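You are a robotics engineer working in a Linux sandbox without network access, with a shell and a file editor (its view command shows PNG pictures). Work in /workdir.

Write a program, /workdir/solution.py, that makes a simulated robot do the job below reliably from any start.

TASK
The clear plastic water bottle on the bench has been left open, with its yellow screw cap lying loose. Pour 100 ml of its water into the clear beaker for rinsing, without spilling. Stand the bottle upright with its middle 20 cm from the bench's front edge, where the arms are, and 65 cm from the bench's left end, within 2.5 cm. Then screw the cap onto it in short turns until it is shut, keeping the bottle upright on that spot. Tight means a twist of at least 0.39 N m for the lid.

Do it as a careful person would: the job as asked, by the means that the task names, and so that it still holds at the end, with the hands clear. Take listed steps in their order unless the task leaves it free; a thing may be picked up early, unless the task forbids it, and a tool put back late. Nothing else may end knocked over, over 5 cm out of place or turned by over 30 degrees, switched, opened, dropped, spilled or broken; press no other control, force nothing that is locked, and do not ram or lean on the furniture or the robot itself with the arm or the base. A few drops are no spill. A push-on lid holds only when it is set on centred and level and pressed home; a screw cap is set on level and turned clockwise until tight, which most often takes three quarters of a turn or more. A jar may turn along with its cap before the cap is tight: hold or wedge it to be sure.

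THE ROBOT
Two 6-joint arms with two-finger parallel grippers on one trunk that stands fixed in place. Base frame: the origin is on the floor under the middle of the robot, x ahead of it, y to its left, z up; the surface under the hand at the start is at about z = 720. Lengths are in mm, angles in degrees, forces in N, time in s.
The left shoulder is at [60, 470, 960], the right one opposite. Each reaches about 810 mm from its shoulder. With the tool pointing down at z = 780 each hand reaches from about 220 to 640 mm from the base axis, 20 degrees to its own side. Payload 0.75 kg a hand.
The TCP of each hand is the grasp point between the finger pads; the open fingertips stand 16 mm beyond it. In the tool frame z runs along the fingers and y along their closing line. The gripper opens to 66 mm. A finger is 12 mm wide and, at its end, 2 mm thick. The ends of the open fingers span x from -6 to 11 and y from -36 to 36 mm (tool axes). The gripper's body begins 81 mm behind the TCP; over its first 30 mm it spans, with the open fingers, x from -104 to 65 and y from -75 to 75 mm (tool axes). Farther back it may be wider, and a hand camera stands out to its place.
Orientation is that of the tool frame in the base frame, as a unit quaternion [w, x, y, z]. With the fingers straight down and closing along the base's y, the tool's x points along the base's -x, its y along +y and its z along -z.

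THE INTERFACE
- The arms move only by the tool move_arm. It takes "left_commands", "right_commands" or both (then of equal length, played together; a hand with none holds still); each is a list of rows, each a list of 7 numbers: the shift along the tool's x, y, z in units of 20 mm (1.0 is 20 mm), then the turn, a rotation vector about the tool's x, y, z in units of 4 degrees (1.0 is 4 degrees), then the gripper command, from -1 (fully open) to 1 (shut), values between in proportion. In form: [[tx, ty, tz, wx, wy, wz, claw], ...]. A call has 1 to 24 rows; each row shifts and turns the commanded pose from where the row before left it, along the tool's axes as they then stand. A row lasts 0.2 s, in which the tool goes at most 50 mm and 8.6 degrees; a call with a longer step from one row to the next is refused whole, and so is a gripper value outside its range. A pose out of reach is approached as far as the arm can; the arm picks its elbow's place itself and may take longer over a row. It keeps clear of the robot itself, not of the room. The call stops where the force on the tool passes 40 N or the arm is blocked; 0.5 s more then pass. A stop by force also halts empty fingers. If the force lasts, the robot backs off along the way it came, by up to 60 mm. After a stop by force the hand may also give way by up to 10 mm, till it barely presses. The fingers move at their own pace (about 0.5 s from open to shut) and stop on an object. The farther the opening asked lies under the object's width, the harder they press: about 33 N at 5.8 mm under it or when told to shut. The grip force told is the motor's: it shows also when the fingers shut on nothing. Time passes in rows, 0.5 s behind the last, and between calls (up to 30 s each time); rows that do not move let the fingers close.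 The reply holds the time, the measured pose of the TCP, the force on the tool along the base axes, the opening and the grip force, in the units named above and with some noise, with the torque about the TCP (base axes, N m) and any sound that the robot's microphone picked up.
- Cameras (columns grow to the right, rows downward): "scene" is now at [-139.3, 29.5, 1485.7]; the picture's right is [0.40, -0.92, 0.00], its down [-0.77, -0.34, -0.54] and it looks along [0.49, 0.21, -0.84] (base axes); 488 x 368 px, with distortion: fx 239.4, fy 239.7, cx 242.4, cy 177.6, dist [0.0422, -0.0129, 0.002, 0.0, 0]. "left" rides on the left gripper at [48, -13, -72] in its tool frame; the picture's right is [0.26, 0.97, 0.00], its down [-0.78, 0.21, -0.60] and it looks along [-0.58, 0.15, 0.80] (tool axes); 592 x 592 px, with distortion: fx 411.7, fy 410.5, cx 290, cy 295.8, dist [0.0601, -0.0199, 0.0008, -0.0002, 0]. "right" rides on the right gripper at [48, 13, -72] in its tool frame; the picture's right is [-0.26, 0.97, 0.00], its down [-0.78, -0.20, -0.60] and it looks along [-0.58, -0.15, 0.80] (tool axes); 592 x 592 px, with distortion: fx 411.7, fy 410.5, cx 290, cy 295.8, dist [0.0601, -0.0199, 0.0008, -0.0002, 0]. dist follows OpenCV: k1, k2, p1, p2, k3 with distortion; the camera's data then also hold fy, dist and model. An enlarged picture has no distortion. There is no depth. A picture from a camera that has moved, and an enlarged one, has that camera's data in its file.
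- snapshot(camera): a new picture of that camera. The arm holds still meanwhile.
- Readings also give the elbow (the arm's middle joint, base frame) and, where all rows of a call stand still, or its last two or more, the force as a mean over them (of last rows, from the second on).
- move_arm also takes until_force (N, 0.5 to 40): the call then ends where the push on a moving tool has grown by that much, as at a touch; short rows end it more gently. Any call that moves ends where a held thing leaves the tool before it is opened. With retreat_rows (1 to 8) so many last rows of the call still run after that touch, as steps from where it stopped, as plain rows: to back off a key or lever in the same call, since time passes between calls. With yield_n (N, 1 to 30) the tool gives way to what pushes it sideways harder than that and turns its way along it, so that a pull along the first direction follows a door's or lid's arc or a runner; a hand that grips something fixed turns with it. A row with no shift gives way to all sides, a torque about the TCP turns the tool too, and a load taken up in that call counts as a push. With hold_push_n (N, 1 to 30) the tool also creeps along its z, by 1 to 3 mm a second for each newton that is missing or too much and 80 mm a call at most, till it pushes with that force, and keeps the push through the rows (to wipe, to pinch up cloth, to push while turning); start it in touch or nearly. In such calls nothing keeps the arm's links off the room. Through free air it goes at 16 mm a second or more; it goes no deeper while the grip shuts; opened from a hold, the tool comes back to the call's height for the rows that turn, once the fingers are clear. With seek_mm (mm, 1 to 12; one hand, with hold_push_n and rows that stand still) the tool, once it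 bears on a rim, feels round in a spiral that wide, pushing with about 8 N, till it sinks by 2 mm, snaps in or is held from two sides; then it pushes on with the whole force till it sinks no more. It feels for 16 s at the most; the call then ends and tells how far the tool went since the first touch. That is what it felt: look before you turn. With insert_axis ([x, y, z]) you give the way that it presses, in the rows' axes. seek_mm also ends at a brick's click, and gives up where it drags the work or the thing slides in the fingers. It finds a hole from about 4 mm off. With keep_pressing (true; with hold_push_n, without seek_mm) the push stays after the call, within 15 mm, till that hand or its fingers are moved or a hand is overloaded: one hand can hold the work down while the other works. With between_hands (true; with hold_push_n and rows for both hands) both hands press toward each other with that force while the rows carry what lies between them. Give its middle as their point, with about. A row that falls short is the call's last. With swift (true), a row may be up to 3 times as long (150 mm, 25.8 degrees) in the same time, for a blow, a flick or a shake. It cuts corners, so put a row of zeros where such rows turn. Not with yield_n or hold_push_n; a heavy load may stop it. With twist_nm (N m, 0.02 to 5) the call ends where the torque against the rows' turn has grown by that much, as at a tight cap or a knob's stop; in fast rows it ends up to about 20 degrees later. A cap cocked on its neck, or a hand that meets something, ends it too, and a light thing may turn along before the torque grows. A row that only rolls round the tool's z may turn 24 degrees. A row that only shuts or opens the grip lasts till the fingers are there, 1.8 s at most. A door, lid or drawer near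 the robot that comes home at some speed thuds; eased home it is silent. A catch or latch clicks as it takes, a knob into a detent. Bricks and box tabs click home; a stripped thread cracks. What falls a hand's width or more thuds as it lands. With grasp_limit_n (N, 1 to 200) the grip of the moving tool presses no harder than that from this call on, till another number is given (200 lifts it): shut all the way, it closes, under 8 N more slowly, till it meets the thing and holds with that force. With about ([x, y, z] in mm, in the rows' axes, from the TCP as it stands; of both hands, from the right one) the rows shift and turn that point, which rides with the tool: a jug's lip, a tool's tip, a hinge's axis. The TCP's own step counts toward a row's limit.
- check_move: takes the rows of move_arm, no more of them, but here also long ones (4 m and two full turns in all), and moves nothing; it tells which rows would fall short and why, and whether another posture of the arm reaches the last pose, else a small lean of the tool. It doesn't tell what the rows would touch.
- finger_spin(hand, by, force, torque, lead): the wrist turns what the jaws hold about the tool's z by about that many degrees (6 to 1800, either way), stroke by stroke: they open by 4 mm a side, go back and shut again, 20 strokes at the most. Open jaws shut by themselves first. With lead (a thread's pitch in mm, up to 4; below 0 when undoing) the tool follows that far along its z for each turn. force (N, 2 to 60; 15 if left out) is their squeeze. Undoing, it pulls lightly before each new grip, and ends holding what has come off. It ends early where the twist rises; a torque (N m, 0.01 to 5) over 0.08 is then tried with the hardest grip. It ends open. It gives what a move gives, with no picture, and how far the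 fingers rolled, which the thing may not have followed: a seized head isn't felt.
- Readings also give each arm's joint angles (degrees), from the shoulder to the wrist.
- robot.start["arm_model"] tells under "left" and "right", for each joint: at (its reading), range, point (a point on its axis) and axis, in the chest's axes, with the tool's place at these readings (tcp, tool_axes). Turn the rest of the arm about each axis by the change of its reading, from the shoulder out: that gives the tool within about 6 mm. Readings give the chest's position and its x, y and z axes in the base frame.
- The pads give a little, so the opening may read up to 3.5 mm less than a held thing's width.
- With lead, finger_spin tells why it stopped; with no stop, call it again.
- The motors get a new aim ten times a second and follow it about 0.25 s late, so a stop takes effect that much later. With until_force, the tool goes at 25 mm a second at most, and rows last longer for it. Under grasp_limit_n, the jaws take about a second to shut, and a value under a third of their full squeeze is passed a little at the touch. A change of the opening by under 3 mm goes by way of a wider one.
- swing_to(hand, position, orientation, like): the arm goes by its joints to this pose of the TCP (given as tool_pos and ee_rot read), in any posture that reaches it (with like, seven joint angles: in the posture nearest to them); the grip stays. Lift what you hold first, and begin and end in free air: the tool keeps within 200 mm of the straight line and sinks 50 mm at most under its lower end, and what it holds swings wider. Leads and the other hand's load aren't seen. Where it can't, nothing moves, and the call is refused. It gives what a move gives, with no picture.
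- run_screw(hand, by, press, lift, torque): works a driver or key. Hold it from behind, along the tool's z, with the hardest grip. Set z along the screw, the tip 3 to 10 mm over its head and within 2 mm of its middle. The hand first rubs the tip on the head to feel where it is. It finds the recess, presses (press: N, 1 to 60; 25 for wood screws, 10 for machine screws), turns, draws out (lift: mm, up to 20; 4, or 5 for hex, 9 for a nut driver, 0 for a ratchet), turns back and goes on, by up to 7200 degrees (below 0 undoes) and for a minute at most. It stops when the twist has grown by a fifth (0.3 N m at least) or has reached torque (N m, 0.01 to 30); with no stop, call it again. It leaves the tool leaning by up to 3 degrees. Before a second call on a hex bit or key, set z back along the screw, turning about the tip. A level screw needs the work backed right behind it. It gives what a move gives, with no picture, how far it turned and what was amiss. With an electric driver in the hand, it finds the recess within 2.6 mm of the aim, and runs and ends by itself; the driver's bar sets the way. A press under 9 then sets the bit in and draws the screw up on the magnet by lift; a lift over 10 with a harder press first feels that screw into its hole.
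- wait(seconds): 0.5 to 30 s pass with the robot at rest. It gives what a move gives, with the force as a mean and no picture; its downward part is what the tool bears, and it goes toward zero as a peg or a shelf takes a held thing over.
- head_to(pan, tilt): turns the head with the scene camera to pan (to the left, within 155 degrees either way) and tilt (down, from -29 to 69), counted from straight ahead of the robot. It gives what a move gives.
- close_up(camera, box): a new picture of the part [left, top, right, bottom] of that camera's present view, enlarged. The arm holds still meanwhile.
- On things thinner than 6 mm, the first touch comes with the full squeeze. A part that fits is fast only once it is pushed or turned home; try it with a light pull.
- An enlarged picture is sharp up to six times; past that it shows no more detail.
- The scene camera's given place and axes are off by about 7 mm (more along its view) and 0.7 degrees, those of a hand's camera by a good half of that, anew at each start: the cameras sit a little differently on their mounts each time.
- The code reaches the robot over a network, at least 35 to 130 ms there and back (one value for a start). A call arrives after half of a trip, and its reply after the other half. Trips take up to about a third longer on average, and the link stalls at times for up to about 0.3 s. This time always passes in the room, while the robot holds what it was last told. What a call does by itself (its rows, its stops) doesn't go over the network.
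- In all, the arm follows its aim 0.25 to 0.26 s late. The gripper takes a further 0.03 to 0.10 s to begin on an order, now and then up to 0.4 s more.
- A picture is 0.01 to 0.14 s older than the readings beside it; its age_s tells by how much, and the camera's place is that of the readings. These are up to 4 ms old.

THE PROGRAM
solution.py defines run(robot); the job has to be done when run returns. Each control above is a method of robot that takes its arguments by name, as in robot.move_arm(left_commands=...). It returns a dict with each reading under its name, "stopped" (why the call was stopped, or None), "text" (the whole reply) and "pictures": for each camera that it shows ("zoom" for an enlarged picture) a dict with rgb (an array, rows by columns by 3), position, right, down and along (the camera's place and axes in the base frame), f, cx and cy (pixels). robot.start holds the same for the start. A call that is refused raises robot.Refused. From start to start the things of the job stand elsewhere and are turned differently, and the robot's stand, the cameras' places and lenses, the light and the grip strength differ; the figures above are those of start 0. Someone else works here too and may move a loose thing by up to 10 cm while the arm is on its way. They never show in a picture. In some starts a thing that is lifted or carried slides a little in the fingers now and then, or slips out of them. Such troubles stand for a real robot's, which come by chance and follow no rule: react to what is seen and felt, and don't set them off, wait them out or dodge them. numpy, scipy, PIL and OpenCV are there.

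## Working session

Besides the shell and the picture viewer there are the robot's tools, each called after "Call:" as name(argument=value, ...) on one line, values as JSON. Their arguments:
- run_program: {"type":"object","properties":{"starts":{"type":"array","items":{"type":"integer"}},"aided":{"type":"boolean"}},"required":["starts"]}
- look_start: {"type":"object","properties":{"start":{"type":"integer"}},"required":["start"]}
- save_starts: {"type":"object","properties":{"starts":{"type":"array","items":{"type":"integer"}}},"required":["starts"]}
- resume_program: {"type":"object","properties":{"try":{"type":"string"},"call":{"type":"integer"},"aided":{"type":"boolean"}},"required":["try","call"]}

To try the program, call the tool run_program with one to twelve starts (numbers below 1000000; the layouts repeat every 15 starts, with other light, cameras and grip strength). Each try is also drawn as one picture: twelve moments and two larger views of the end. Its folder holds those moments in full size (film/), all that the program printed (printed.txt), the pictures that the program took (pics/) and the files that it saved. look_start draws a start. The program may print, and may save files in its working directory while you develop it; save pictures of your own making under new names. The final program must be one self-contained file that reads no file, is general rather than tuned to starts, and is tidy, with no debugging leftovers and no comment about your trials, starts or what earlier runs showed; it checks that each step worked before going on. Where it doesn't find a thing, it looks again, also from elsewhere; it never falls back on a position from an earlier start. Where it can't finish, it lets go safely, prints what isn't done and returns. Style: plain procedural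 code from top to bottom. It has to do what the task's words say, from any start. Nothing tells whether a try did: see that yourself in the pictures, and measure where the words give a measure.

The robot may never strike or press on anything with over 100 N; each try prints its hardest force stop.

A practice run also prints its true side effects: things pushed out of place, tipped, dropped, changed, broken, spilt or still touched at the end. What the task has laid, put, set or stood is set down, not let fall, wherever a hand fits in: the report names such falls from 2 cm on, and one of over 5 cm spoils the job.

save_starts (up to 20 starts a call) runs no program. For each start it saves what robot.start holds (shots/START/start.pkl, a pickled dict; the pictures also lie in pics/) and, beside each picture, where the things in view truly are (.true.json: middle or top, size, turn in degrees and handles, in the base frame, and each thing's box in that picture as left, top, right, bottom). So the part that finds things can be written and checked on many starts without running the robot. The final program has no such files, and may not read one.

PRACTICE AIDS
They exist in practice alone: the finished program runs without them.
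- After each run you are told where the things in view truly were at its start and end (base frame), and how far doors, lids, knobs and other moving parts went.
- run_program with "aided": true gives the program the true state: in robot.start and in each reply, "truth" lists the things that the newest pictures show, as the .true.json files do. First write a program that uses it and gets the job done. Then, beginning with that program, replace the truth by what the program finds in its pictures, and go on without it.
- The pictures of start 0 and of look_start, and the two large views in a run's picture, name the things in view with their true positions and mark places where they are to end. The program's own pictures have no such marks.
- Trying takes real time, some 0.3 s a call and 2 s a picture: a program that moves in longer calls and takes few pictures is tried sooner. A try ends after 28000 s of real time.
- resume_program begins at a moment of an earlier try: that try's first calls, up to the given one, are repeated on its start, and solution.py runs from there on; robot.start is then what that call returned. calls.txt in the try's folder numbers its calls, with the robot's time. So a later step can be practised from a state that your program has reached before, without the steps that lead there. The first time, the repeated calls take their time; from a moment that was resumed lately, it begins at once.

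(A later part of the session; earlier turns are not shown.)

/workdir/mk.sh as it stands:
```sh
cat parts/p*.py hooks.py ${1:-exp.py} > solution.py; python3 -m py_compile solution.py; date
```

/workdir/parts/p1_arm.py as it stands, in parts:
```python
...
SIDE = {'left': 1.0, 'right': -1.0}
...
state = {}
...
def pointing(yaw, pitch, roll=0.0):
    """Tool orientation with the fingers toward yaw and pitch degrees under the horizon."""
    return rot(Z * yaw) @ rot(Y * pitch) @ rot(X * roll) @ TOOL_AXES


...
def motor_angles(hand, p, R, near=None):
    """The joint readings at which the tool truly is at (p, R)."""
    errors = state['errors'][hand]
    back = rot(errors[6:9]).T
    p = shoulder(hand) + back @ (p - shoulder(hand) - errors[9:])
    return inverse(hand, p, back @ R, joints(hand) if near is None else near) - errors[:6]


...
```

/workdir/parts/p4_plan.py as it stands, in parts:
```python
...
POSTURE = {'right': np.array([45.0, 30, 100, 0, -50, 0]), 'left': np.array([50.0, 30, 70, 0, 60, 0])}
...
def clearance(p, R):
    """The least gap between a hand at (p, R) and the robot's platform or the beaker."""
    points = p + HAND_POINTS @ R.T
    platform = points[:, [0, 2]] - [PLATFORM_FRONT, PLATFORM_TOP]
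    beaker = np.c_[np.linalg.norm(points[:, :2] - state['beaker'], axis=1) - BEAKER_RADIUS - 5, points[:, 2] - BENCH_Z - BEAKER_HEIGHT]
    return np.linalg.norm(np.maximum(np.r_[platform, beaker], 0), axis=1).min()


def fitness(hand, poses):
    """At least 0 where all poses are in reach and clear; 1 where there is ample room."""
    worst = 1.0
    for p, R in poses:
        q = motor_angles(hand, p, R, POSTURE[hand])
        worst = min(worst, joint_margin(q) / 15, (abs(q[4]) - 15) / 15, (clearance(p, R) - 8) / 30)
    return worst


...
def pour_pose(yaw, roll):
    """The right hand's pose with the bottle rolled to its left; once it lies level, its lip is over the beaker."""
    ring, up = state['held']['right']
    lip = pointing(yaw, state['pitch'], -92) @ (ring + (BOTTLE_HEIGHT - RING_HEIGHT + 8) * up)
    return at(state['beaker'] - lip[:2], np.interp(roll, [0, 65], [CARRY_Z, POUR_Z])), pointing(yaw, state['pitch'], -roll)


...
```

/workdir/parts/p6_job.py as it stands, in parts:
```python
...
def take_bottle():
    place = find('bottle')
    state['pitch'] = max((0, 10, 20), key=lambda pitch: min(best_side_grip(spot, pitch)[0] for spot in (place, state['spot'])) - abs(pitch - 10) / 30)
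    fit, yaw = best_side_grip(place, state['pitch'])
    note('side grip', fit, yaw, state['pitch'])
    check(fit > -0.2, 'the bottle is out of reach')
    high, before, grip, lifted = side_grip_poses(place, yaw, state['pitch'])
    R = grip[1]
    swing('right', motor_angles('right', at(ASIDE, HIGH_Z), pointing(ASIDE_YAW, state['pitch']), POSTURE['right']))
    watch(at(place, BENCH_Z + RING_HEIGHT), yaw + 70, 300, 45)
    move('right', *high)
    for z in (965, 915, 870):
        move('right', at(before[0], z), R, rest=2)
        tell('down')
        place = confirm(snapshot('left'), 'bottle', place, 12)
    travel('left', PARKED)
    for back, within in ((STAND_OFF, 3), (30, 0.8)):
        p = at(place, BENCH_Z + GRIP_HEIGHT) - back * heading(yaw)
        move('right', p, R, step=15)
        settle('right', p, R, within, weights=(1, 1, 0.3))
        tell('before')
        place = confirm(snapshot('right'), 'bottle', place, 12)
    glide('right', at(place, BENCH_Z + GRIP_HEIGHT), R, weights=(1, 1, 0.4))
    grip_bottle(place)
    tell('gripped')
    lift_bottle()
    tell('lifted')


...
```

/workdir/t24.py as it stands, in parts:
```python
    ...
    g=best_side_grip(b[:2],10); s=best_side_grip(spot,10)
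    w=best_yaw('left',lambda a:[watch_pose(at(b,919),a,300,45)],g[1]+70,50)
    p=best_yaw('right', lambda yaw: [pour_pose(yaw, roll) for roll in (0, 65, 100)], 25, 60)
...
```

```bash
cd /workdir && sed -i 's/(abs(q\[4\]) - 15) \/ 15/(abs(q[4]) - 6) \/ 20/' parts/p4_plan.py && sed -i 's/fit > -0.2/fit > 0/; s/yaw + 70, 300, 45)/yaw + 70, 420, 32)/' parts/p6_job.py && sed -i 's/,300,45)/,420,32)/g' t24.py && python3 t24.py | cut -c1-200 && ./mk.sh
```

```text
[ 325.43  497.9  1071.99] [array([ 385.,  312., 1034.]), array([ 493.,  238., 1050.]), array([ 450.,  236., 1009.]), array([ 358.,   59., 1016.]), array([ 347.,   -9., 1002.]), array([440.,  35., 992.
0 [360. -56.] [441.  45.] [290. 100.] [350.  10.] grip 1.00   75 | stand 0.55   75 | watch 1.00  145 | pour 0.87   25 | watch 1.00  125 | cap 0.68  -93 | 1.0
1 [541. -96.] [474. 165.] [390. 150.] [450.  60.] grip 1.00   45 | stand 0.67   55 | watch 1.00  115 | pour 0.03   25 | watch 1.00  125 | cap 0.58  -19 | 1.0
2 [ 374. -198.] [514.  34.] [340.  50.] [400. -40.] grip 1.00   70 | stand 1.00   65 | watch 1.00  140 | pour 0.87   25 | watch 1.00  125 | cap 1.00  -81 | 1.0
3 [376. -47.] [562.  54.] [390. 150.] [450.  60.] grip 1.00   70 | stand 0.67   55 | watch 1.00  140 | pour 0.42   20 | watch 1.00  120 | cap 1.00  -84 | 1.0
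4 [559. -48.] [371. 182.] [340. 100.] [400.  10.] grip 0.70   45 | stand 1.00   65 | watch 1.00  115 | pour 0.47   30 | watch 1.00  120 | cap 0.58   37 | 1.0
5 [299.  16.] [496. -21.] [290. 100.] [350.  10.] grip 1.00   90 | stand 1.00   75 | watch 1.00  160 | pour 0.87   25 | watch 1.00  125 | cap 1.00 -178 | 1.0
6 [469. -29.] [496.  74.] [340. 150.] [400.  60.] grip 1.00   55 | stand 0.52   65 | watch 1.00  125 | pour 0.72   25 | watch 1.00  125 | cap 1.00  -98 | 1.0
7 [400. -70.] [439.  72.] [290. 100.] [350.  10.] grip 1.00   65 | stand 1.00   75 | watch 1.00  135 | pour 0.87   25 | watch 1.00  125 | cap 0.68  -93 | 1.0
8 [612. -98.] [477. 108.] [390. 100.] [450.  10.] grip 0.60   40 | stand 0.96   55 | watch 1.00  110 | pour 0.57   25 | watch 1.00  125 | cap 0.58  -23 | 1.0
9 [ 495. -102.] [472.  99.] [290. 100.] [350.  10.] grip 1.00   55 | stand 1.00   75 | watch 1.00  125 | pour 0.68   25 | watch 1.00  125 | cap 1.00 -178 | 1.0
10 [418.  -8.] [569.   1.] [390. 100.] [450.  10.] grip 1.00   65 | stand 0.96   55 | watch 1.00  135 | pour 0.76   15 | watch 1.00  115 | cap 1.00  -78 | 1.0
11 [360. -58.] [586. -31.] [390. 100.] [450.  10.] grip 1.00   75 | stand 0.96   55 | watch 1.00  145 | pour 0.84   10 | watch 1.00  130 | cap 1.00  -78 | 1.0
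12 [ 421. -207.] [534. -35.] [340. 100.] [400.  10.] grip 1.00   60 | stand 1.00   65 | watch 1.00  130 | pour 0.87   25 | watch 1.00  125 | cap 1.00  -92 | 1.0
13 [516. -88.] [504. 109.] [390. 100.] [450.  10.] grip 1.00   55 | stand 0.96   55 | watch 1.00  125 | pour 0.38   25 | watch 1.00  125 | cap 0.91  -18 | 1.0
14 [ 374. -192.] [429. 109.] [290. 100.] [350.  10.] grip 1.00   70 | stand 1.00   75 | watch 1.00  140 | pour 0.83   25 | watch 1.00  125 | cap 0.60  -88 | 1.0
[-206.13  189.94 1100.53] [-54.81 100.94 853.03]
[ 20.85  -9.   141.05 -33.17 -36.18  24.37] [ 20.85   8.15 145.5  -23.12 -55.35  10.19]
[ 57.85  39.07  86.77  57.24 -39.43 -43.81] [0. 0. 1.]
[ 57.85  49.54  85.6   49.02 -45.04 -97.73] [-0.47  0.77  0.44]
[  57.85   49.54   85.6    49.02  -45.04 -132.73] [-0.59  0.79 -0.14]
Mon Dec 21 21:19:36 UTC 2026
```

```bash
cd /workdir && cat > t25.py <<'E'
from devlib import *
state['errors']={h:np.zeros(12) for h in SIDE}
state['beaker']=np.array([474,165.])
for pitch in (0,10,20,30):
    state['pitch']=pitch; R=pointing(0,pitch); state['held']={'right':(R.T@Z*89.5,R.T@Z)}
    for yaw in (5,15,25,35,45):
        print(pitch,yaw,[motor_angles('right',*pour_pose(yaw,r),POSTURE['right']).round() for r in (0,100)], clearance(*pour_pose(yaw,100)).round())
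E
python3 t25.py
```

```text
0 5 [array([ 66.,  57.,  59.,  77., -64., -61.]), array([  66.,   67.,   54.,   74.,  -66., -155.])] 43.0
0 15 [array([ 62.,  53.,  66.,  66., -54., -53.]), array([  62.,   64.,   62.,   61.,  -57., -145.])] 43.0
0 25 [array([ 58.,  52.,  69.,  52., -44., -42.]), array([  58.,   62.,   66.,   47.,  -49., -135.])] 43.0
0 35 [array([ 54.,  52.,  68.,  34., -35., -29.]), array([  54.,   63.,   65.,   29.,  -41., -123.])] 43.0
0 45 [array([ 50.,  55.,  63.,  10., -28.,  -9.]), array([  50.,   65.,   60.,    8.,  -35., -107.])] 43.0
10 5 [array([ 64.,  57.,  52.,  90., -58., -74.]), array([ 64.,  66.,  50., -94.,  58.,  15.])] 34.0
10 15 [array([ 61.,  53.,  59.,  82., -45., -69.]), array([  61.,   63.,   57., -105.,   47.,   22.])] 34.0
10 25 [array([ 57.,  52.,  61.,  72., -33., -63.]), array([  57.,   62.,   59.,   62.,  -36., -150.])] 34.0
10 35 [array([ 53.,  53.,  59.,  58., -21., -53.]), array([  53.,   63.,   57.,   45.,  -26., -138.])] 34.0
10 45 [array([ 50.,  56.,  53.,  28., -10., -27.]), array([  50.,   66.,   51.,   16.,  -17., -115.])] 34.0
20 5 [array([ 62.,  60.,  39., 108., -56., -93.]), array([ 62.,  67.,  40., -78.,  54.,  -2.])] 27.0
20 15 [array([ 59.,  57.,  45., 107., -43., -94.]), array([ 59.,  64.,  46., -83.,  41.,  -1.])] 27.0
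20 25 [array([ 56.,  56.,  46., 108., -31., -99.]), array([ 56.,  64.,  48., -87.,  29.,  -2.])] 27.0
20 35 [array([ 53.,  58.,  43., -59.,  20.,  64.]), array([ 53.,  66.,  44., -85.,  17.,  -9.])] 27.0
20 45 [array([ 50.,  63.,  32., -18.,  15.,  19.]), array([ 50.,  70.,  34., -40.,   7., -59.])] 27.0
30 5 [array([ 60.,  71.,  11., -52.,  65.,  64.]), array([ 60.,  79.,  11., -55.,  61., -29.])] 29.0
30 15 [array([ 58.,  71.,  11., -45.,  56.,  54.]), array([ 58.,  72.,  24., -54.,  47., -32.])] 29.0
30 25 [array([ 55.,  71.,  11., -36.,  48.,  42.]), array([ 55.,  73.,  23., -46.,  38., -44.])] 29.0
30 35 [array([ 53.,  71.,  11., -24.,  42.,  27.]), array([ 53.,  79.,  11., -28.,  35., -67.])] 29.0
30 45 [array([51., 71., 11., -8., 38.,  9.]), array([ 51.,  79.,  11.,  -9.,  31., -89.])] 29.0
```

Call:
run_program(starts=[15,16,17,18,19,20], aided=true)

```text
start 15: the program ran to its end; ended at 434 s after 317 calls; force stops 0; side effects: none; picture: runs/016_start15/film.png
truly, at the start (base frame, mm): deionised water bottle middle [360.0, -56.0, 826.0], turned -81.0 degrees; lab beaker middle [441.0, 45.0, 767.0], turned -8.0 degrees; bench top top [510.0, -320.0, 720.0], turned -90.0 degrees; lid middle [290.0, 100.0, 726.0], turned -90.0 degrees; creased connector part middle [509.0, -190.0, 736.0], turned -105.0 degrees; lot card middle [490.0, -300.0, 721.0], turned -95.0 degrees; sponge middle [470.0, 230.0, 735.0]; connector part middle [504.0, -385.0, 736.0], turned -98.0 degrees; test button middle [600.0, 18.0, 776.0], slid to -0.0 (shut 0.0, open 3.0)
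truly, at the end (base frame, mm): deionised water bottle middle [355.0, 25.0, 826.0], turned -90.0 degrees; lab beaker middle [441.0, 45.0, 767.0], turned -8.0 degrees; bench top top [510.0, -320.0, 720.0], turned -90.0 degrees; lid middle [355.0, 25.0, 930.0], turned 66.0 degrees; lot card middle [490.0, -300.0, 721.0], turned -95.0 degrees; creased connector part middle [509.0, -190.0, 736.0], turned -105.0 degrees; connector part middle [504.0, -385.0, 736.0], turned -98.0 degrees; ioniser fan middle [570.0, 549.0, 835.0], turned to -0.0 degrees (shut 0.0, open 360.0); connector part middle [519.0, -455.0, 736.0], turned -70.0 degrees; part tray middle [650.0, -300.0, 724.0], turned -90.0 degrees; connector part middle [673.0, -276.0, 739.0], turned -93.0 degrees; connector part middle [673.0, -230.0, 739.0], turned -87.0 degrees; bench ioniser middle [570.0, 547.0, 812.0], turned -90.0 degrees; connector part middle [673.0, -324.0, 739.0], turned -82.0 degrees; tester switch middle [557.0, 0.0, 746.0], turned to -12.0 degrees (shut -12.0, open 12.0); test button middle [600.0, 18.0, 776.0], slid to -0.0 (shut 0.0, open 3.0)
truly, parts that move: test button slides from 0 (shut) to 3 (open) mm: -0 at the start, -0 to -0 on the way, -0 at the end; ioniser fan turns from 0 (shut) to 360 (open) degrees: -0 at the start, -0 to -0 on the way, -0 at the end; flux remover spray trigger turns from 0 (shut) to 20 (open) degrees: -0 at the start, -0 to -0 on the way, -0 at the end; ioniser switch turns from -12 (shut) to 12 (open) degrees: -12 at the start, -12 to -12 on the way, -12 at the end; tester socket contacts slides from 0 (shut) to 2 (open) mm: -0 at the start, -0 to -0 on the way, -0 at the end; tester switch turns from -12 (shut) to 12 (open) degrees: -12 at the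 start, -12 to -12 on the way, -12 at the end; parts scale tare button slides from 0 (shut) to 2 (open) mm: -0 at the start, -0 to -0 on the way, -0 at the end; board two forty-three socket contacts slides from 0 (shut) to 2 (open) mm: -0 at the start, -0 to -0 on the way, -0 at the end
3] [-2.8, 5.3, 4.5]
  T lowered 342.8 bottle [355.0, 21.0, 828.0] tilt 0 yaw -87.0; beaker [441.0, 45.0, 767.0] tilt 0 yaw -8.0; lid [355.0, 21.0, 934.0] tilt 0 yaw -36.0;
KEPT seated call 236
 345.0 stroke 0 True 0.19 -0.05 [-2.95 -1.38 -1.66] [-8.2, 12.2, 1.3] -0.16
  T  345.0 bottle [351.0, 22.0, 827.0] tilt 1 yaw -87.0; beaker [441.0, 45.0, 767.0] tilt 0 yaw -8.0; lid [351.0, 21.0, 933.0] tilt 1 yaw -72.0;
 350.9 back [-0.17  0.29  1.52]
 354.5 stroke 1 True -0.35 -0.04 [-2.88 -0.74 -0.45] [-7.9, 10.2, -0.8] -0.16
  T  354.5 bottle [351.0, 24.0, 831.0] tilt 0 yaw -87.0; beaker [441.0, 45.0, 767.0] tilt 0 yaw -8.0; lid [351.0, 23.0, 937.0] tilt 0 yaw -108.0;
 358.1 back [ 0.51  0.05 -0.46]
 361.7 stroke 2 True 0.41 -0.01 [-3.36 -1.    1.56] [-10.6, 12.9, -1.1] -0.11
  T  361.7 bottle [351.0, 25.0, 833.0] tilt 1 yaw -87.0; beaker [441.0, 45.0, 767.0] tilt 0 yaw -8.0; lid [350.0, 23.0, 938.0] tilt 1 yaw -144.0;
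 369.3 back [ 0.79 -0.8   4.59]
 372.9 stroke 3 True 0.57 -0.04 [-2.25  0.16 -4.62] [-8.8, 11.0, 0.2] -0.02
  T  372.9 bottle [352.0, 25.0, 834.0] tilt 1 yaw -87.0; beaker [441.0, 45.0, 767.0] tilt 0 yaw -8.0; lid [352.0, 24.0, 939.0] tilt 1 yaw -180.0;
 378.8 back [0.21 0.28 1.25]
 382.5 stroke 4 True 0.15 0.00 [-2.78 -1.08  0.34] [-6.7, 7.4, -5.2] -0.11
  T  382.5 bottle [352.0, 26.0, 837.0] tilt 1 yaw -87.0; beaker [441.0, 45.0, 767.0] tilt 0 yaw -8.0; lid [351.0, 23.0, 941.0] tilt 1 yaw 144.0;
 389.9 back [ 0.44 -1.08  2.41]
 393.4 stroke 5 True 0.03 0.00 [-2.35 -0.26 -3.87] [-6.7, 5.6, -0.4] -0.06
  T  393.4 bottle [352.0, 25.0, 836.0] tilt 1 yaw -87.0; beaker [441.0, 45.0, 767.0] tilt 0 yaw -8.0; lid [351.0, 23.0, 940.0] tilt 1 yaw 108.0;
 400.9 back [ 0.11  0.47 -0.46]
 404.4 stroke 6 True 1.43 0.32 [-2.93  1.09  3.24] [-6.1, 5.9, -5.4] -0.33
  T  404.4 bottle [352.0, 26.0, 838.0] tilt 1 yaw -87.0; beaker [441.0, 45.0, 767.0] tilt 0 yaw -8.0; lid [350.0, 26.0, 942.0] tilt 1 yaw 74.0;
 405.6 wind 0.31 -0.22
 406.8 wind 0.30 -0.27
 407.9 wind 0.34 -0.31
 409.1 wind 0.34 -0.33
 410.3 wind 0.38 -0.33
 411.5 wind 0.41 -0.50
 412.6 wind 0.44 -0.48
 413.8 wind 0.54 -0.35
  T tight 413.8 bottle [354.0, 27.0, 845.0] tilt 0 yaw -88.0; beaker [441.0, 45.0, 767.0] tilt 0 yaw -8.0; lid [354.0, 28.0, 948.0] tilt 0 yaw 67.0;
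KEPT tight call 299
 433.7 find shut bottle [351.   22.5] 1.00
 433.7 end [ 1.96 12.28]
  T end 433.7 bottle [355.0, 25.0, 826.0] tilt 0 yaw -90.0; beaker [441.0, 45.0, 767.0] tilt 0 yaw -8.0; lid [355.0, 25.0, 930.0] tilt 0 yaw 66.0;

start 16: the program ran to its end; ended at 330 s after 220 calls; force stops 1, the hardest at 40 N; side effects: water bottle is still touched; water bottle/cap is still touched; picture: runs/016_start16/film.png
truly, at the start (base frame, mm): deionised water bottle middle [541.0, -96.0, 826.0], turned 149.0 degrees; lab beaker middle [474.0, 165.0, 767.0], turned 125.0 degrees; bench top top [610.0, -270.0, 720.0], turned -90.0 degrees; lid middle [390.0, 150.0, 726.0], turned -90.0 degrees; connector part middle [624.0, -736.0, 761.0], turned -94.0 degrees; sponge middle [570.0, 280.0, 735.0]; board two forty-two socket contacts middle [648.0, -693.0, 749.0], slid to -0.0 (shut 0.0, open 2.0); tweezers middle [582.0, -889.0, 724.0], turned -90.0 degrees; tweezer leaf middle [577.0, -882.0, 724.0], turned to -0.0 degrees (shut 0.0, open 4.0); circuit board middle [662.0, -694.0, 749.0], turned -94.0 degrees; number two pallet middle [660.0, -720.0, 741.0], turned -94.0 degrees; number two pallet clamp middle [680.0, -740.0, 760.0], turned to -0.0 degrees (shut 0.0, open 105.0)
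truly, at the end (base frame, mm): deionised water bottle middle [460.0, 84.0, 827.0], turned 159.0 degrees; lab beaker middle [474.0, 165.0, 767.0], turned 125.0 degrees; bench top top [610.0, -270.0, 720.0], turned -90.0 degrees; lid middle [409.0, 247.0, 968.0], turned -99.0 degrees; tester switch middle [657.0, 50.0, 746.0], turned to -12.0 degrees (shut -12.0, open 12.0); test button middle [700.0, 68.0, 776.0], slid to -0.0 (shut 0.0, open 3.0); sponge middle [570.0, 280.0, 735.0]; tester socket contacts middle [698.0, 150.0, 773.0], slid to -0.0 (shut 0.0, open 2.0); creased connector part middle [609.0, -140.0, 736.0], turned -105.0 degrees; continuity tester middle [720.0, 110.0, 748.0], turned -90.0 degrees; lot card middle [590.0, -250.0, 721.0], turned -95.0 degrees; parts scale tare button middle [814.0, -75.0, 739.0], slid to -0.0 (shut 0.0, open 2.0); connector part middle [773.0, -180.0, 739.0], turned -87.0 degrees; connector part middle [773.0, -226.0, 739.0], turned -93.0 degrees
truly, parts that move: board two forty-two socket contacts slides from 0 (shut) to 2 (open) mm: -0 at the start, -0 to -0 on the way, -0 at the end; tweezer leaf turns from 0 (shut) to 4 (open) degrees: -0 at the start, -0 to -0 on the way, -0 at the end; number two pallet clamp turns from 0 (shut) to 105 (open) degrees: -0 at the start, -0 to -0 on the way, -0 at the end; ioniser fan turns from 0 (shut) to 360 (open) degrees: -0 at the start, -0 to -0 on the way, -0 at the end; ioniser switch turns from -12 (shut) to 12 (open) degrees: -12 at the start, -12 to -12 on the way, -12 at the end; tester socket contacts slides from 0 (shut) to 2 (open) mm: -0 at the start, -0 to -0 on the way, -0 at the end; test button slides from 0 (shut) to 3 (open) mm: -0 at the start, -0 to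 -0 on the way, -0 at the end; tester switch turns from -12 (shut) to 12 (open) degrees: -12 at the start, -12 to -12 on the way, -12 at the end
1]), 0.4812660217285156) 217.30
 224.1 level 7.90 0.79
 224.1 dip 2.73 92.68 15.02 (array([474.3 , 155.85]), 0.4795047640800476) 224.10
 230.9 level 17.80 0.59
 230.9 dip 2.32 94.91 48.08 (array([474.3 , 155.85]), 0.46801453828811646) 230.90
 237.5 level 29.10 0.47
 237.5 dip 1.42 96.72 85.81 (array([474.3 , 155.85]), 0.4570814371109009) 237.50
 243.9 level 33.50 0.49
 243.9 dip 0.39 96.93 100.50 (array([474.9 , 155.55]), 0.451352059841156) 243.90
  T poured 243.9 bottle [545.0, 64.0, 850.0] tilt 89 yaw -138.0; beaker [474.0, 165.0, 767.0] tilt 0 yaw 125.0; lid [390.0, 150.0, 726.0] tilt 0 yaw -90.0;
 248.5 level 31.00 0.78
 248.5 later 92.15
 255.3 follow [([-12.5, -1.0], 0.26, np.float64(-3.0)), ([-10.0, -1.0], 0.26, np.float64(0.0))]
KEPT poured call 156
 264.9 find beaker [477.  160.5] 0.23
 267.5 find again beaker [474. 156.] 0.33
 270.3 find again beaker [474.  157.5] 0.40
 273.8 find cap [390.  145.5] 0.94
 273.8 cap grip 0.60 -19.52
  T over cap 279.6 bottle [432.0, -248.0, 917.0] tilt 7 yaw 144.0; beaker [474.0, 165.0, 767.0] tilt 0 yaw 125.0; lid [390.0, 150.0, 726.0] tilt 0 yaw -90.0;
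 279.6 confirm cap [ 0.9 -1.8] 1.00
  T over cap 282.0 bottle [432.0, -248.0, 917.0] tilt 7 yaw 144.0; beaker [474.0, 165.0, 767.0] tilt 0 yaw 125.0; lid [390.0, 150.0, 726.0] tilt 0 yaw -90.0;
 282.0 confirm cap [ 1.5 -0.6] 0.95
 297.3 glide [-0.36 -0.12 -1.2 ] [5.8, 1.9, 11.1]
 298.7 cap in hand [ 4.12  0.57 12.71] [-0.34  0.   -0.94] 15.25 30.70 32.50
  T cap gripped 298.7 bottle [432.0, -248.0, 919.0] tilt 7 yaw 144.0; beaker [474.0, 165.0, 767.0] tilt 0 yaw 125.0; lid [392.0, 156.0, 727.0] tilt 0 yaw -89.0;
 303.1 cap lifted [ 3.15  0.57 13.58] [-0.33  0.   -0.94] 15.25
KEPT cap call 197
 306.0 stand 0.70 55
 310.2 follow [([-22.0, -0.5], 0.22, np.float64(-18.0)), ([-6.5, 0.5], 0.21, np.float64(0.0))]
 314.6 follow [([-8.0, -0.5], 0.21, np.float64(-1.5)), ([-7.0, -0.5], 0.21, np.float64(0.0))]
 325.5 STOPPED move_arm stopped in row 1 (right hand): the force on the tool passed its limit at 40 N (the readings are from after the stop); the commanded pose is now the measured one
  T down 325.5 bottle [452.0, 70.0, 829.0] tilt 8 yaw 159.0; beaker [474.0, 165.0, 767.0] tilt 0 yaw 125.0; lid [409.0, 247.0, 968.0] tilt 1 yaw -99.0;
 330.0 confirm bottle [ 8.7 13.2] 0.74
Not done: the bottle is no longer where it was
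  T failed 330.0 bottle [460.0, 84.0, 827.0] tilt 0 yaw 159.0; beaker [474.0, 165.0, 767.0] tilt 0 yaw 125.0; lid [409.0, 247.0, 968.0] tilt 1 yaw -99.0;

start 17: the program ran to its end; ended at 453 s after 332 calls; force stops 0; side effects: none; picture: runs/016_start17/film.png
truly, at the start (base frame, mm): deionised water bottle middle [374.0, -198.0, 826.0], turned 65.0 degrees; lab beaker middle [514.0, 34.0, 767.0], turned -152.0 degrees; bench top top [560.0, -370.0, 720.0], turned -90.0 degrees; lid middle [340.0, 50.0, 726.0], turned -90.0 degrees; sponge middle [520.0, 180.0, 735.0]; tester socket contacts middle [648.0, 50.0, 773.0], slid to -0.0 (shut 0.0, open 2.0); tester switch middle [607.0, -50.0, 746.0], turned to -12.0 degrees (shut -12.0, open 12.0); test button middle [650.0, -32.0, 776.0], slid to -0.0 (shut 0.0, open 3.0); creased connector part middle [559.0, -240.0, 736.0], turned -105.0 degrees; lot card middle [540.0, -350.0, 721.0], turned -95.0 degrees; continuity tester middle [670.0, 10.0, 748.0], turned -90.0 degrees
truly, at the end (base frame, mm): deionised water bottle middle [399.0, -43.0, 826.0], turned 59.0 degrees; lab beaker middle [514.0, 34.0, 767.0], turned -152.0 degrees; bench top top [560.0, -370.0, 720.0], turned -90.0 degrees; lid middle [399.0, -43.0, 930.0], turned 39.0 degrees; creased connector part middle [559.0, -240.0, 736.0], turned -105.0 degrees; lot card middle [540.0, -350.0, 721.0], turned -95.0 degrees; tester switch middle [607.0, -50.0, 746.0], turned to -12.0 degrees (shut -12.0, open 12.0); ioniser fan middle [620.0, 498.0, 835.0], turned to -0.0 degrees (shut 0.0, open 360.0); test button middle [650.0, -32.0, 776.0], slid to -0.0 (shut 0.0, open 3.0); part tray middle [700.0, -350.0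, 724.0], turned -90.0 degrees; connector part middle [723.0, -280.0, 739.0], turned -87.0 degrees; connector part middle [723.0, -327.0, 739.0], turned -93.0 degrees; bench ioniser middle [620.0, 497.0, 812.0], turned -90.0 degrees; parts scale tare button middle [764.0, -175.0, 739.0], slid to -0.0 (shut 0.0, open 2.0); continuity tester middle [670.0, 10.0, 748.0], turned -90.0 degrees; tester socket contacts middle [648.0, 50.0, 773.0], slid to -0.0 (shut 0.0, open 2.0)
truly, parts that move: tester socket contacts slides from 0 (shut) to 2 (open) mm: -0 at the start, -0 to -0 on the way, -0 at the end; tester switch turns from -12 (shut) to 12 (open) degrees: -12 at the start, -12 to -12 on the way, -12 at the end; test button slides from 0 (shut) to 3 (open) mm: -0 at the start, -0 to -0 on the way, -0 at the end; ioniser fan turns from 0 (shut) to 360 (open) degrees: -0 at the start, -0 to -0 on the way, -0 at the end; ioniser switch turns from -12 (shut) to 12 (open) degrees: -12 at the start, -12 to -12 on the way, -12 at the end; board two forty-three socket contacts slides from 0 (shut) to 2 (open) mm: -0 at the start, -0 to -0 on the way, -0 at the end; parts scale tare button slides from 0 (shut) to 2 (open) mm: -0 at the start, -0 to -0 on the way, -0 at the end
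.0] tilt 1 yaw -94.0;
 362.7 back [-0.11  1.23 -5.36]
 366.3 stroke 1 True 0.34 0.01 [-2.2   0.1   9.32] [-21.4, 27.4, -15.7] -0.01
  T  366.3 bottle [400.0, -40.0, 831.0] tilt 0 yaw 60.0; beaker [514.0, 34.0, 767.0] tilt 0 yaw -152.0; lid [399.0, -40.0, 937.0] tilt 0 yaw -129.0;
 372.2 back [0.09 0.49 0.77]
 375.8 stroke 2 True -0.11 -0.01 [-1.42 -1.07 -3.39] [-9.2, 11.7, -0.3] 0.03
  T  375.8 bottle [399.0, -41.0, 827.0] tilt 0 yaw 59.0; beaker [514.0, 34.0, 767.0] tilt 0 yaw -152.0; lid [400.0, -41.0, 932.0] tilt 0 yaw -166.0;
 383.3 back [ 0.16  1.62 -4.49]
 386.9 stroke 3 True 0.08 0.02 [-1.77  0.87 10.35] [-21.3, 27.5, -15.8] -0.10
  T  386.9 bottle [400.0, -40.0, 833.0] tilt 1 yaw 60.0; beaker [514.0, 34.0, 767.0] tilt 0 yaw -152.0; lid [399.0, -39.0, 938.0] tilt 0 yaw 159.0;
 392.1 back [-0.42 -0.33 -0.95]
 395.7 stroke 4 True -0.15 0.01 [-1.18 -0.39 -2.89] [-3.8, 4.1, 0.0] 0.00
  T  395.7 bottle [399.0, -41.0, 827.0] tilt 1 yaw 59.0; beaker [514.0, 34.0, 767.0] tilt 0 yaw -152.0; lid [400.0, -40.0, 932.0] tilt 1 yaw 122.0;
 403.2 back [ 0.17 -0.16  3.61]
 406.7 stroke 5 True -0.01 -0.04 [-1.4   0.55 -3.12] [-17.2, 22.6, -3.5] 0.00
  T  406.7 bottle [399.0, -41.0, 827.0] tilt 1 yaw 60.0; beaker [514.0, 34.0, 767.0] tilt 0 yaw -152.0; lid [400.0, -40.0, 932.0] tilt 1 yaw 86.0;
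 411.1 back [ 0.38  0.18 -1.36]
 414.7 stroke 6 True 1.33 0.24 [-0.56 -0.34  1.24] [-17.4, 23.4, -3.2] -0.31
  T  414.7 bottle [400.0, -41.0, 827.0] tilt 1 yaw 59.0; beaker [514.0, 34.0, 767.0] tilt 0 yaw -152.0; lid [401.0, -41.0, 931.0] tilt 1 yaw 51.0;
 419.7 back [-0.13  0.48 -1.01]
 422.4 STOPPED move_arm stopped in row 3 (left hand): the torque grew by the amount asked; the commanded pose is now the measured one
 422.4 stroke 7 False 27.43 -0.18 [ 1.45 -1.96  0.36] [3.5, -4.3, 2.4] 0.11
  T  422.4 bottle [401.0, -42.0, 827.0] tilt 1 yaw 59.0; beaker [514.0, 34.0, 767.0] tilt 0 yaw -152.0; lid [402.0, -42.0, 930.0] tilt 1 yaw 43.0;
 423.6 wind 0.03 0.01
 424.8 wind 0.30 -0.23
 426.0 wind 0.50 -0.45
 427.2 wind 0.58 -0.42
 428.4 wind 0.54 -0.52
 429.6 wind 0.62 -0.78
 430.8 wind 0.69 -0.67
  T tight 430.8 bottle [402.0, -43.0, 827.0] tilt 1 yaw 58.0; beaker [514.0, 34.0, 767.0] tilt 0 yaw -152.0; lid [404.0, -43.0, 930.0] tilt 1 yaw 37.0;
KEPT tight call 313
 452.8 find shut bottle [402.  -40.5] 0.99
 452.8 end [-6.   -0.53]
  T end 452.8 bottle [399.0, -43.0, 826.0] tilt 0 yaw 59.0; beaker [514.0, 34.0, 767.0] tilt 0 yaw -152.0; lid [399.0, -43.0, 930.0] tilt 0 yaw 39.0;

start 18: the program ran to its end; ended at 294 s after 175 calls; force stops 0; side effects: water bottle is still touched; picture: runs/016_start18/film.png
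truly, at the start (base frame, mm): deionised water bottle middle [376.0, -47.0, 826.0], turned 70.0 degrees; lab beaker middle [562.0, 54.0, 767.0], turned 170.0 degrees; bench top top [610.0, -270.0, 720.0], turned -90.0 degrees; lid middle [390.0, 150.0, 726.0], turned -90.0 degrees; sponge middle [570.0, 280.0, 735.0]; creased connector part middle [609.0, -140.0, 736.0], turned -105.0 degrees; lot card middle [590.0, -250.0, 721.0], turned -95.0 degrees
truly, at the end (base frame, mm): deionised water bottle middle [421.0, -263.0, 929.0], turned 31.0 degrees; lab beaker middle [562.0, 54.0, 767.0], turned 170.0 degrees; bench top top [610.0, -270.0, 720.0], turned -90.0 degrees; lot card middle [590.0, -250.0, 721.0], turned -95.0 degrees; connector part middle [604.0, -335.0, 736.0], turned -98.0 degrees; creased connector part middle [609.0, -140.0, 736.0], turned -105.0 degrees; part tray middle [750.0, -250.0, 724.0], turned -90.0 degrees; connector part middle [773.0, -274.0, 739.0], turned -82.0 degrees; connector part middle [773.0, -226.0, 739.0], turned -93.0 degrees; connector part middle [773.0, -320.0, 739.0], turned -96.0 degrees; connector part middle [773.0, -180.0, 739.0], turned -87.0 degrees; tester switch middle [657.0, 50.0, 746.0], turned to -12.0 degrees (shut -12.0, open 12.0); ioniser fan middle [670.0, 599.0, 835.0], turned to -0.0 degrees (shut 0.0, open 360.0)
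truly, parts that move: ioniser fan turns from 0 (shut) to 360 (open) degrees: -0 at the start, -0 to -0 on the way, -0 at the end; ioniser switch turns from -12 (shut) to 12 (open) degrees: -12 at the start, -12 to -12 on the way, -12 at the end; tester socket contacts slides from 0 (shut) to 2 (open) mm: -0 at the start, -0 to -0 on the way, -0 at the end; test button slides from 0 (shut) to 3 (open) mm: -0 at the start, -0 to -0 on the way, -0 at the end; tester switch turns from -12 (shut) to 12 (open) degrees: -12 at the start, -12 to -12 on the way, -12 at the end; board two forty-three socket contacts slides from 0 (shut) to 2 (open) mm: -0 at the start, -0 to -0 on the way, -0 at the end; parts scale tare button slides from 0 (shut) to 2 (open) mm: -0 at the start, -0 to -0 on the way, -0 at the end
767.0] tilt 0 yaw 170.0; lid [390.0, 150.0, 726.0] tilt 0 yaw -90.0;
KEPT taken call 100
 144.3 pour yaw 0.46 15
 149.1 watch 1.00 115
 154.3 confirm beaker [-3.  -1.8] 0.82
 154.3 rim, foot (array([564.3 ,  48.45]), 0.5628502368927002) (array([564.  ,  50.85]), 0.6973356604576111) [564.   49.2]
 154.3 level 31.70 0.11
 154.3 follow [([-2.0, 0.0], 0.35, np.float64(0.0)), ([-1.0, 0.0], 0.35, np.float64(1.5))]
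KEPT tilted call 114
 173.7 level 25.90 0.08
 173.7 dip 3.00 73.91 0.00 (array([564. ,  48.3]), 0.5514936447143555) 173.70
 180.4 level 25.70 0.09
 180.4 dip 2.73 76.33 0.00 (array([564.15,  48.  ]), 0.5354883074760437) 180.40
 187.2 level 25.70 0.08
 187.2 dip 2.73 79.12 0.00 (array([563.7,  48.3]), 0.5198971629142761) 187.20
 194.1 level 26.00 0.08
 194.1 dip 2.73 81.60 0.00 (array([563.55,  48.45]), 0.5109051465988159) 194.10
 201.0 level 25.90 0.08
 201.0 dip 2.73 84.58 0.00 (array([563.55,  48.45]), 0.5255102515220642) 201.00
 207.8 level 25.70 0.07
 207.8 dip 2.73 86.96 0.00 (array([563.4,  48.6]), 0.5263765454292297) 207.80
 214.8 level 17.50 0.08
 214.8 dip 2.73 89.79 0.00 (array([563.55,  48.6 ]), 0.5185009837150574) 214.80
 221.8 level 9.60 0.64
 221.8 dip 2.73 92.15 20.70 (array([563.55,  48.6 ]), 0.5218583941459656) 221.80
 228.6 level 18.60 0.49
 228.6 dip 2.16 94.38 50.75 (array([563.4 ,  48.15]), 0.5214700698852539) 228.60
 235.4 level 27.30 0.33
 235.4 dip 1.34 96.01 79.80 (array([563.4,  48.3]), 0.5111258625984192) 235.40
 242.2 level 33.90 0.30
 242.2 dip 0.55 96.50 0.00 (array([563.4 ,  48.45]), 0.5020730495452881) 242.20
 249.1 level 42.70 0.24
 249.1 dip 2.73 99.10 0.00 (array([563.55,  48.3 ]), 0.4935622215270996) 249.10
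 256.2 level 46.60 0.32
 256.2 dip 2.73 101.74 144.23 (array([563.85,  48.45]), 0.4713793992996216) 256.20
  T poured 256.2 bottle [608.0, -51.0, 881.0] tilt 94 yaw 29.0; beaker [562.0, 54.0, 767.0] tilt 0 yaw 170.0; lid [390.0, 150.0, 726.0] tilt 0 yaw -90.0;
 260.9 level 47.00 0.57
 260.9 later 145.57
 267.9 follow [([-11.0, -2.0], 0.18, np.float64(0.0)), ([-7.0, -2.0], 0.19, np.float64(6.0))]
KEPT poured call 161
 277.2 find beaker [567.  51.] 0.20
 279.8 find again beaker [564.   49.5] 0.30
 282.5 find again beaker [565.5  49.5] 0.24
 286.0 find again beaker [ 732. -186.] 0.27
 289.1 find again beaker [ 730.5 -186. ] 0.23
 291.2 find again beaker [ 730.5 -330. ] 0.21
Not done: the beaker was not found
  T failed 294.1 bottle [421.0, -263.0, 929.0] tilt 3 yaw 31.0; beaker [562.0, 54.0, 767.0] tilt 0 yaw 170.0;

start 19: the program ran to its end; ended at 288 s after 171 calls; force stops 0; side effects: water bottle is still touched; picture: runs/016_start19/film.png
truly, at the start (base frame, mm): deionised water bottle middle [559.0, -48.0, 826.0], turned 95.0 degrees; lab beaker middle [371.0, 182.0, 767.0], turned 106.0 degrees; bench top top [560.0, -320.0, 720.0], turned -90.0 degrees; lid middle [340.0, 100.0, 726.0], turned -90.0 degrees; sponge middle [520.0, 230.0, 735.0]; tester socket contacts middle [648.0, 100.0, 773.0], slid to -0.0 (shut 0.0, open 2.0); tester switch middle [607.0, 0.0, 746.0], turned to -12.0 degrees (shut -12.0, open 12.0); test button middle [650.0, 18.0, 776.0], slid to -0.0 (shut 0.0, open 3.0)
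truly, at the end (base frame, mm): deionised water bottle middle [420.0, -263.0, 928.0], turned 87.0 degrees; lab beaker middle [371.0, 182.0, 767.0], turned 106.0 degrees; bench top top [560.0, -320.0, 720.0], turned -90.0 degrees; lot card middle [540.0, -300.0, 721.0], turned -95.0 degrees; creased connector part middle [559.0, -190.0, 736.0], turned -105.0 degrees; connector part middle [554.0, -385.0, 736.0], turned -98.0 degrees; part tray middle [700.0, -300.0, 724.0], turned -90.0 degrees; connector part middle [723.0, -276.0, 739.0], turned -93.0 degrees; connector part middle [723.0, -230.0, 739.0], turned -87.0 degrees; connector part middle [723.0, -324.0, 739.0], turned -82.0 degrees; tester switch middle [607.0, 0.0, 746.0], turned to -12.0 degrees (shut -12.0, open 12.0); ioniser fan middle [620.0, 549.0, 835.0], turned to -0.0 degrees (shut 0.0, open 360.0); connector part middle [723.0, -370.0, 739.0], turned -96.0 degrees; test button middle [650.0, 18.0, 776.0], slid to -0.0 (shut 0.0, open 3.0); circuit board middle [580.0, -560.0, 723.0], turned -82.0 degrees; bench ioniser middle [620.0, 547.0, 812.0], turned -90.0 degrees
truly, parts that move: tester socket contacts slides from 0 (shut) to 2 (open) mm: -0 at the start, -0 to -0 on the way, -0 at the end; tester switch turns from -12 (shut) to 12 (open) degrees: -12 at the start, -12 to -12 on the way, -12 at the end; test button slides from 0 (shut) to 3 (open) mm: -0 at the start, -0 to -0 on the way, -0 at the end; ioniser fan turns from 0 (shut) to 360 (open) degrees: -0 at the start, -0 to -0 on the way, -0 at the end; ioniser switch turns from -12 (shut) to 12 (open) degrees: -12 at the start, -12 to -12 on the way, -12 at the end; flux remover spray trigger turns from 0 (shut) to 20 (open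) degrees: -0 at the start, -0 to -0 on the way, -0 at the end; parts scale tare button slides from 0 (shut) to 2 (open) mm: -0 at the start, -0 to -0 on the way, -0 at the end; board two forty-three socket contacts slides from 0 (shut) to 2 (open) mm: -0 at the start, -0 to -0 on the way, -0 at the end
at64(10.5))]
  T lifted 148.4 bottle [558.0, -49.0, 903.0] tilt 2 yaw 95.0; beaker [371.0, 182.0, 767.0] tilt 0 yaw 106.0; lid [340.0, 100.0, 726.0] tilt 0 yaw -90.0;
KEPT taken call 103
 148.4 pour yaw 0.44 30
 152.5 watch 1.00 125
 157.1 confirm beaker [-2.1 -1.5] 0.90
 157.1 rim, foot (array([376.05, 184.8 ]), 0.6105160117149353) (array([375.75, 185.7 ]), 0.9068740010261536) [375.9 184.5]
 157.1 level 61.00 0.08
 157.1 follow [([-5.5, -0.5], 0.35, np.float64(0.0)), ([2.5, 0.0], 0.37, np.float64(10.5))]
KEPT tilted call 113
 173.5 level 61.10 0.09
 173.5 dip 3.00 74.27 0.00 (array([376.05, 185.1 ]), 0.6238031387329102) 173.50
 180.6 level 60.40 0.08
 180.6 dip 2.73 76.51 0.00 (array([375.75, 185.25]), 0.6202035546302795) 180.60
 187.4 level 60.30 0.09
 187.4 dip 2.73 79.19 0.00 (array([375.9 , 184.95]), 0.6101689338684082) 187.40
 194.4 level 57.20 0.09
 194.4 dip 2.73 82.03 0.00 (array([375.75, 185.1 ]), 0.6049613356590271) 194.40
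 201.3 level 60.40 0.10
 201.3 dip 2.73 84.44 0.00 (array([375.9, 184.8]), 0.6046962738037109) 201.30
 208.3 level 61.00 0.10
 208.3 dip 2.73 87.25 0.00 (array([375.9 , 184.65]), 0.6075785160064697) 208.30
 215.3 level 60.90 0.08
 215.3 dip 2.73 89.82 0.00 (array([376.05, 184.5 ]), 0.6074569821357727) 215.30
 222.1 level 12.00 0.78
 222.1 dip 2.73 92.76 28.71 (array([376.05, 184.95]), 0.6004423499107361) 222.10
 228.8 level 23.60 0.57
 228.8 dip 1.94 94.90 67.44 (array([376.05, 185.1 ]), 0.5915204286575317) 228.80
 235.7 level 29.00 0.51
 235.7 dip 0.89 95.47 85.47 (array([375.9 , 185.25]), 0.5841007828712463) 235.70
 242.2 level 32.20 0.46
 242.2 dip 0.40 95.90 96.16 (array([375.9 , 185.25]), 0.5813508629798889) 242.20
 248.7 level 33.30 0.38
 248.7 dip 0.10 96.03 99.83 (array([376.2 , 184.95]), 0.573062539100647) 248.70
  T poured 248.7 bottle [444.0, 96.0, 864.0] tilt 89 yaw 45.0; beaker [371.0, 182.0, 767.0] tilt 0 yaw 106.0; lid [340.0, 100.0, 726.0] tilt 0 yaw -90.0;
 253.2 level 33.30 0.68
 253.2 later 99.83
 260.0 follow [([-5.5, -1.0], 0.34, np.float64(0.0)), ([3.0, 0.0], 0.37, np.float64(10.5))]
KEPT poured call 157
 270.0 find beaker [379.5 186. ] 0.31
 272.7 find again beaker [376.5 183. ] 0.29
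 275.4 find again beaker [ 685.5 -280.5] 0.19
 278.9 find again beaker [642.   16.5] 0.14
 282.2 find again beaker [ 685.5 -231. ] 0.25
 284.4 find again beaker [375.  184.5] 0.29
Not done: the beaker was not found
  T failed 287.4 bottle [420.0, -263.0, 928.0] tilt 1 yaw 87.0; beaker [371.0, 182.0, 767.0] tilt 0 yaw 106.0;

start 20: the program ran to its end; ended at 449 s after 310 calls; force stops 0; side effects: none; picture: runs/016_start20/film.png
truly, at the start (base frame, mm): deionised water bottle middle [299.0, 16.0, 826.0], turned 146.0 degrees; lab beaker middle [496.0, -21.0, 767.0], turned 1.0 degrees; bench top top [510.0, -320.0, 720.0], turned -90.0 degrees; lid middle [290.0, 100.0, 726.0], turned -90.0 degrees; creased connector part middle [509.0, -190.0, 736.0], turned -105.0 degrees; tester switch middle [557.0, 0.0, 746.0], turned to -12.0 degrees (shut -12.0, open 12.0); test button middle [600.0, 18.0, 776.0], slid to -0.0 (shut 0.0, open 3.0); lot card middle [490.0, -300.0, 721.0], turned -95.0 degrees; sponge middle [470.0, 230.0, 735.0]; tester socket contacts middle [598.0, 100.0, 773.0], slid to -0.0 (shut 0.0, open 2.0); continuity tester middle [620.0, 60.0, 748.0], turned -90.0 degrees
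truly, at the end (base frame, mm): deionised water bottle middle [354.0, 7.0, 826.0], turned 121.0 degrees; lab beaker middle [498.0, -21.0, 767.0], turned 2.0 degrees; bench top top [510.0, -320.0, 720.0], turned -90.0 degrees; lid middle [354.0, 7.0, 930.0], turned 143.0 degrees; lot card middle [490.0, -300.0, 721.0], turned -95.0 degrees; creased connector part middle [509.0, -190.0, 736.0], turned -105.0 degrees; connector part middle [504.0, -385.0, 736.0], turned -98.0 degrees; ioniser fan middle [570.0, 549.0, 835.0], turned to -0.0 degrees (shut 0.0, open 360.0); connector part middle [519.0, -455.0, 736.0], turned -70.0 degrees; part tray middle [650.0, -300.0, 724.0], turned -90.0 degrees; connector part middle [673.0, -276.0, 739.0], turned -93.0 degrees; connector part middle [673.0, -230.0, 739.0], turned -87.0 degrees; bench ioniser middle [570.0, 547.0, 812.0], turned -90.0 degrees; connector part middle [673.0, -324.0, 739.0], turned -82.0 degrees; test button middle [600.0, 18.0, 776.0], slid to -0.0 (shut 0.0, open 3.0); parts scale tare button middle [714.0, -125.0, 739.0], slid to -0.0 (shut 0.0, open 2.0)
truly, parts that move: tester switch turns from -12 (shut) to 12 (open) degrees: -12 at the start, -12 to -12 on the way, -12 at the end; test button slides from 0 (shut) to 3 (open) mm: -0 at the start, -0 to -0 on the way, -0 at the end; tester socket contacts slides from 0 (shut) to 2 (open) mm: -0 at the start, -0 to -0 on the way, -0 at the end; ioniser fan turns from 0 (shut) to 360 (open) degrees: -0 at the start, -0 to -0 on the way, -0 at the end; flux remover spray trigger turns from 0 (shut) to 20 (open) degrees: -0 at the start, -0 to -0 on the way, -0 at the end; ioniser switch turns from -12 (shut) to 12 (open) degrees: -12 at the start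, -12 to -12 on the way, -12 at the end; board two forty-three socket contacts slides from 0 (shut) to 2 (open) mm: -0 at the start, -0 to -0 on the way, -0 at the end; parts scale tare button slides from 0 (shut) to 2 (open) mm: -0 at the start, -0 to -0 on the way, -0 at the end
1.0, 767.0] tilt 0 yaw 2.0; lid [355.0, 9.0, 933.0] tilt 1 yaw 13.0;
 360.9 back [-0.57 -0.61 -0.91]
 364.4 stroke 1 True 0.05 -0.01 [-0.11 -1.06  0.72] [-8.6, 12.1, 0.1] -0.13
  T  364.4 bottle [352.0, 9.0, 830.0] tilt 1 yaw 124.0; beaker [498.0, -21.0, 767.0] tilt 0 yaw 2.0; lid [353.0, 8.0, 936.0] tilt 1 yaw -21.0;
 368.0 back [-0.49 -0.18  0.1 ]
 371.5 stroke 2 True -0.25 -0.03 [-0.98 -1.5   0.3 ] [-11.2, 14.0, 0.2] -0.08
  T  371.5 bottle [352.0, 10.0, 831.0] tilt 1 yaw 124.0; beaker [498.0, -21.0, 767.0] tilt 0 yaw 2.0; lid [352.0, 8.0, 936.0] tilt 1 yaw -57.0;
 375.2 back [-0.41  0.39  1.04]
 378.7 stroke 3 True 0.17 -0.05 [-1.83 -1.78 -0.93] [-12.1, 15.9, -0.6] -0.12
  T  378.7 bottle [351.0, 10.0, 832.0] tilt 1 yaw 124.0; beaker [498.0, -21.0, 767.0] tilt 0 yaw 2.0; lid [351.0, 9.0, 937.0] tilt 1 yaw -93.0;
 386.3 back [ 0.97 -1.02 -2.04]
 389.8 stroke 4 True 0.29 0.00 [-2.62  1.25  4.07] [-8.2, 9.1, -3.5] -0.07
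  T  389.8 bottle [351.0, 12.0, 836.0] tilt 1 yaw 124.0; beaker [498.0, -21.0, 767.0] tilt 0 yaw 2.0; lid [351.0, 11.0, 940.0] tilt 1 yaw -128.0;
 397.4 back [ 0.37 -1.26  3.77]
 401.0 stroke 5 True 0.00 -0.05 [-0.74  0.74 -4.29] [-11.5, 14.4, 0.5] -0.15
  T  401.0 bottle [352.0, 11.0, 836.0] tilt 0 yaw 124.0; beaker [498.0, -21.0, 767.0] tilt 0 yaw 2.0; lid [352.0, 12.0, 940.0] tilt 0 yaw -164.0;
 408.4 back [-0.04 -0.22 -1.  ]
 411.9 stroke 6 True 0.87 0.15 [-2.11  3.65  3.67] [-10.3, 12.7, -12.1] -0.19
  T  411.9 bottle [351.0, 12.0, 839.0] tilt 1 yaw 124.0; beaker [498.0, -21.0, 767.0] tilt 0 yaw 2.0; lid [351.0, 15.0, 943.0] tilt 1 yaw 161.0;
 417.0 back [ 0.07  0.3  -1.45]
 420.7 STOPPED move_arm stopped in row 5 (left hand): the torque grew by the amount asked; the commanded pose is now the measured one
 420.7 stroke 7 False 20.88 -0.15 [ 2.63 -3.34 -0.6 ] [4.1, -6.5, 2.6] 0.12
  T  420.7 bottle [354.0, 11.0, 837.0] tilt 0 yaw 123.0; beaker [498.0, -21.0, 767.0] tilt 0 yaw 2.0; lid [353.0, 11.0, 941.0] tilt 0 yaw 149.0;
 421.9 wind 0.06 -0.04
 423.1 wind 0.35 -0.33
 424.2 wind 0.54 -0.39
 425.4 wind 0.53 -0.49
 426.6 wind 0.59 -0.51
 427.7 wind 0.66 -0.59
  T tight 427.7 bottle [354.0, 10.0, 838.0] tilt 1 yaw 123.0; beaker [498.0, -21.0, 767.0] tilt 0 yaw 2.0; lid [354.0, 13.0, 941.0] tilt 1 yaw 145.0;
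KEPT tight call 291
 448.6 find shut bottle [346.5   6. ] 1.00
 448.6 end [-1.53 -1.  ]
  T end 448.6 bottle [354.0, 7.0, 826.0] tilt 0 yaw 121.0; beaker [498.0, -21.0, 767.0] tilt 0 yaw 2.0; lid [354.0, 7.0, 930.0] tilt 0 yaw 143.0;
```

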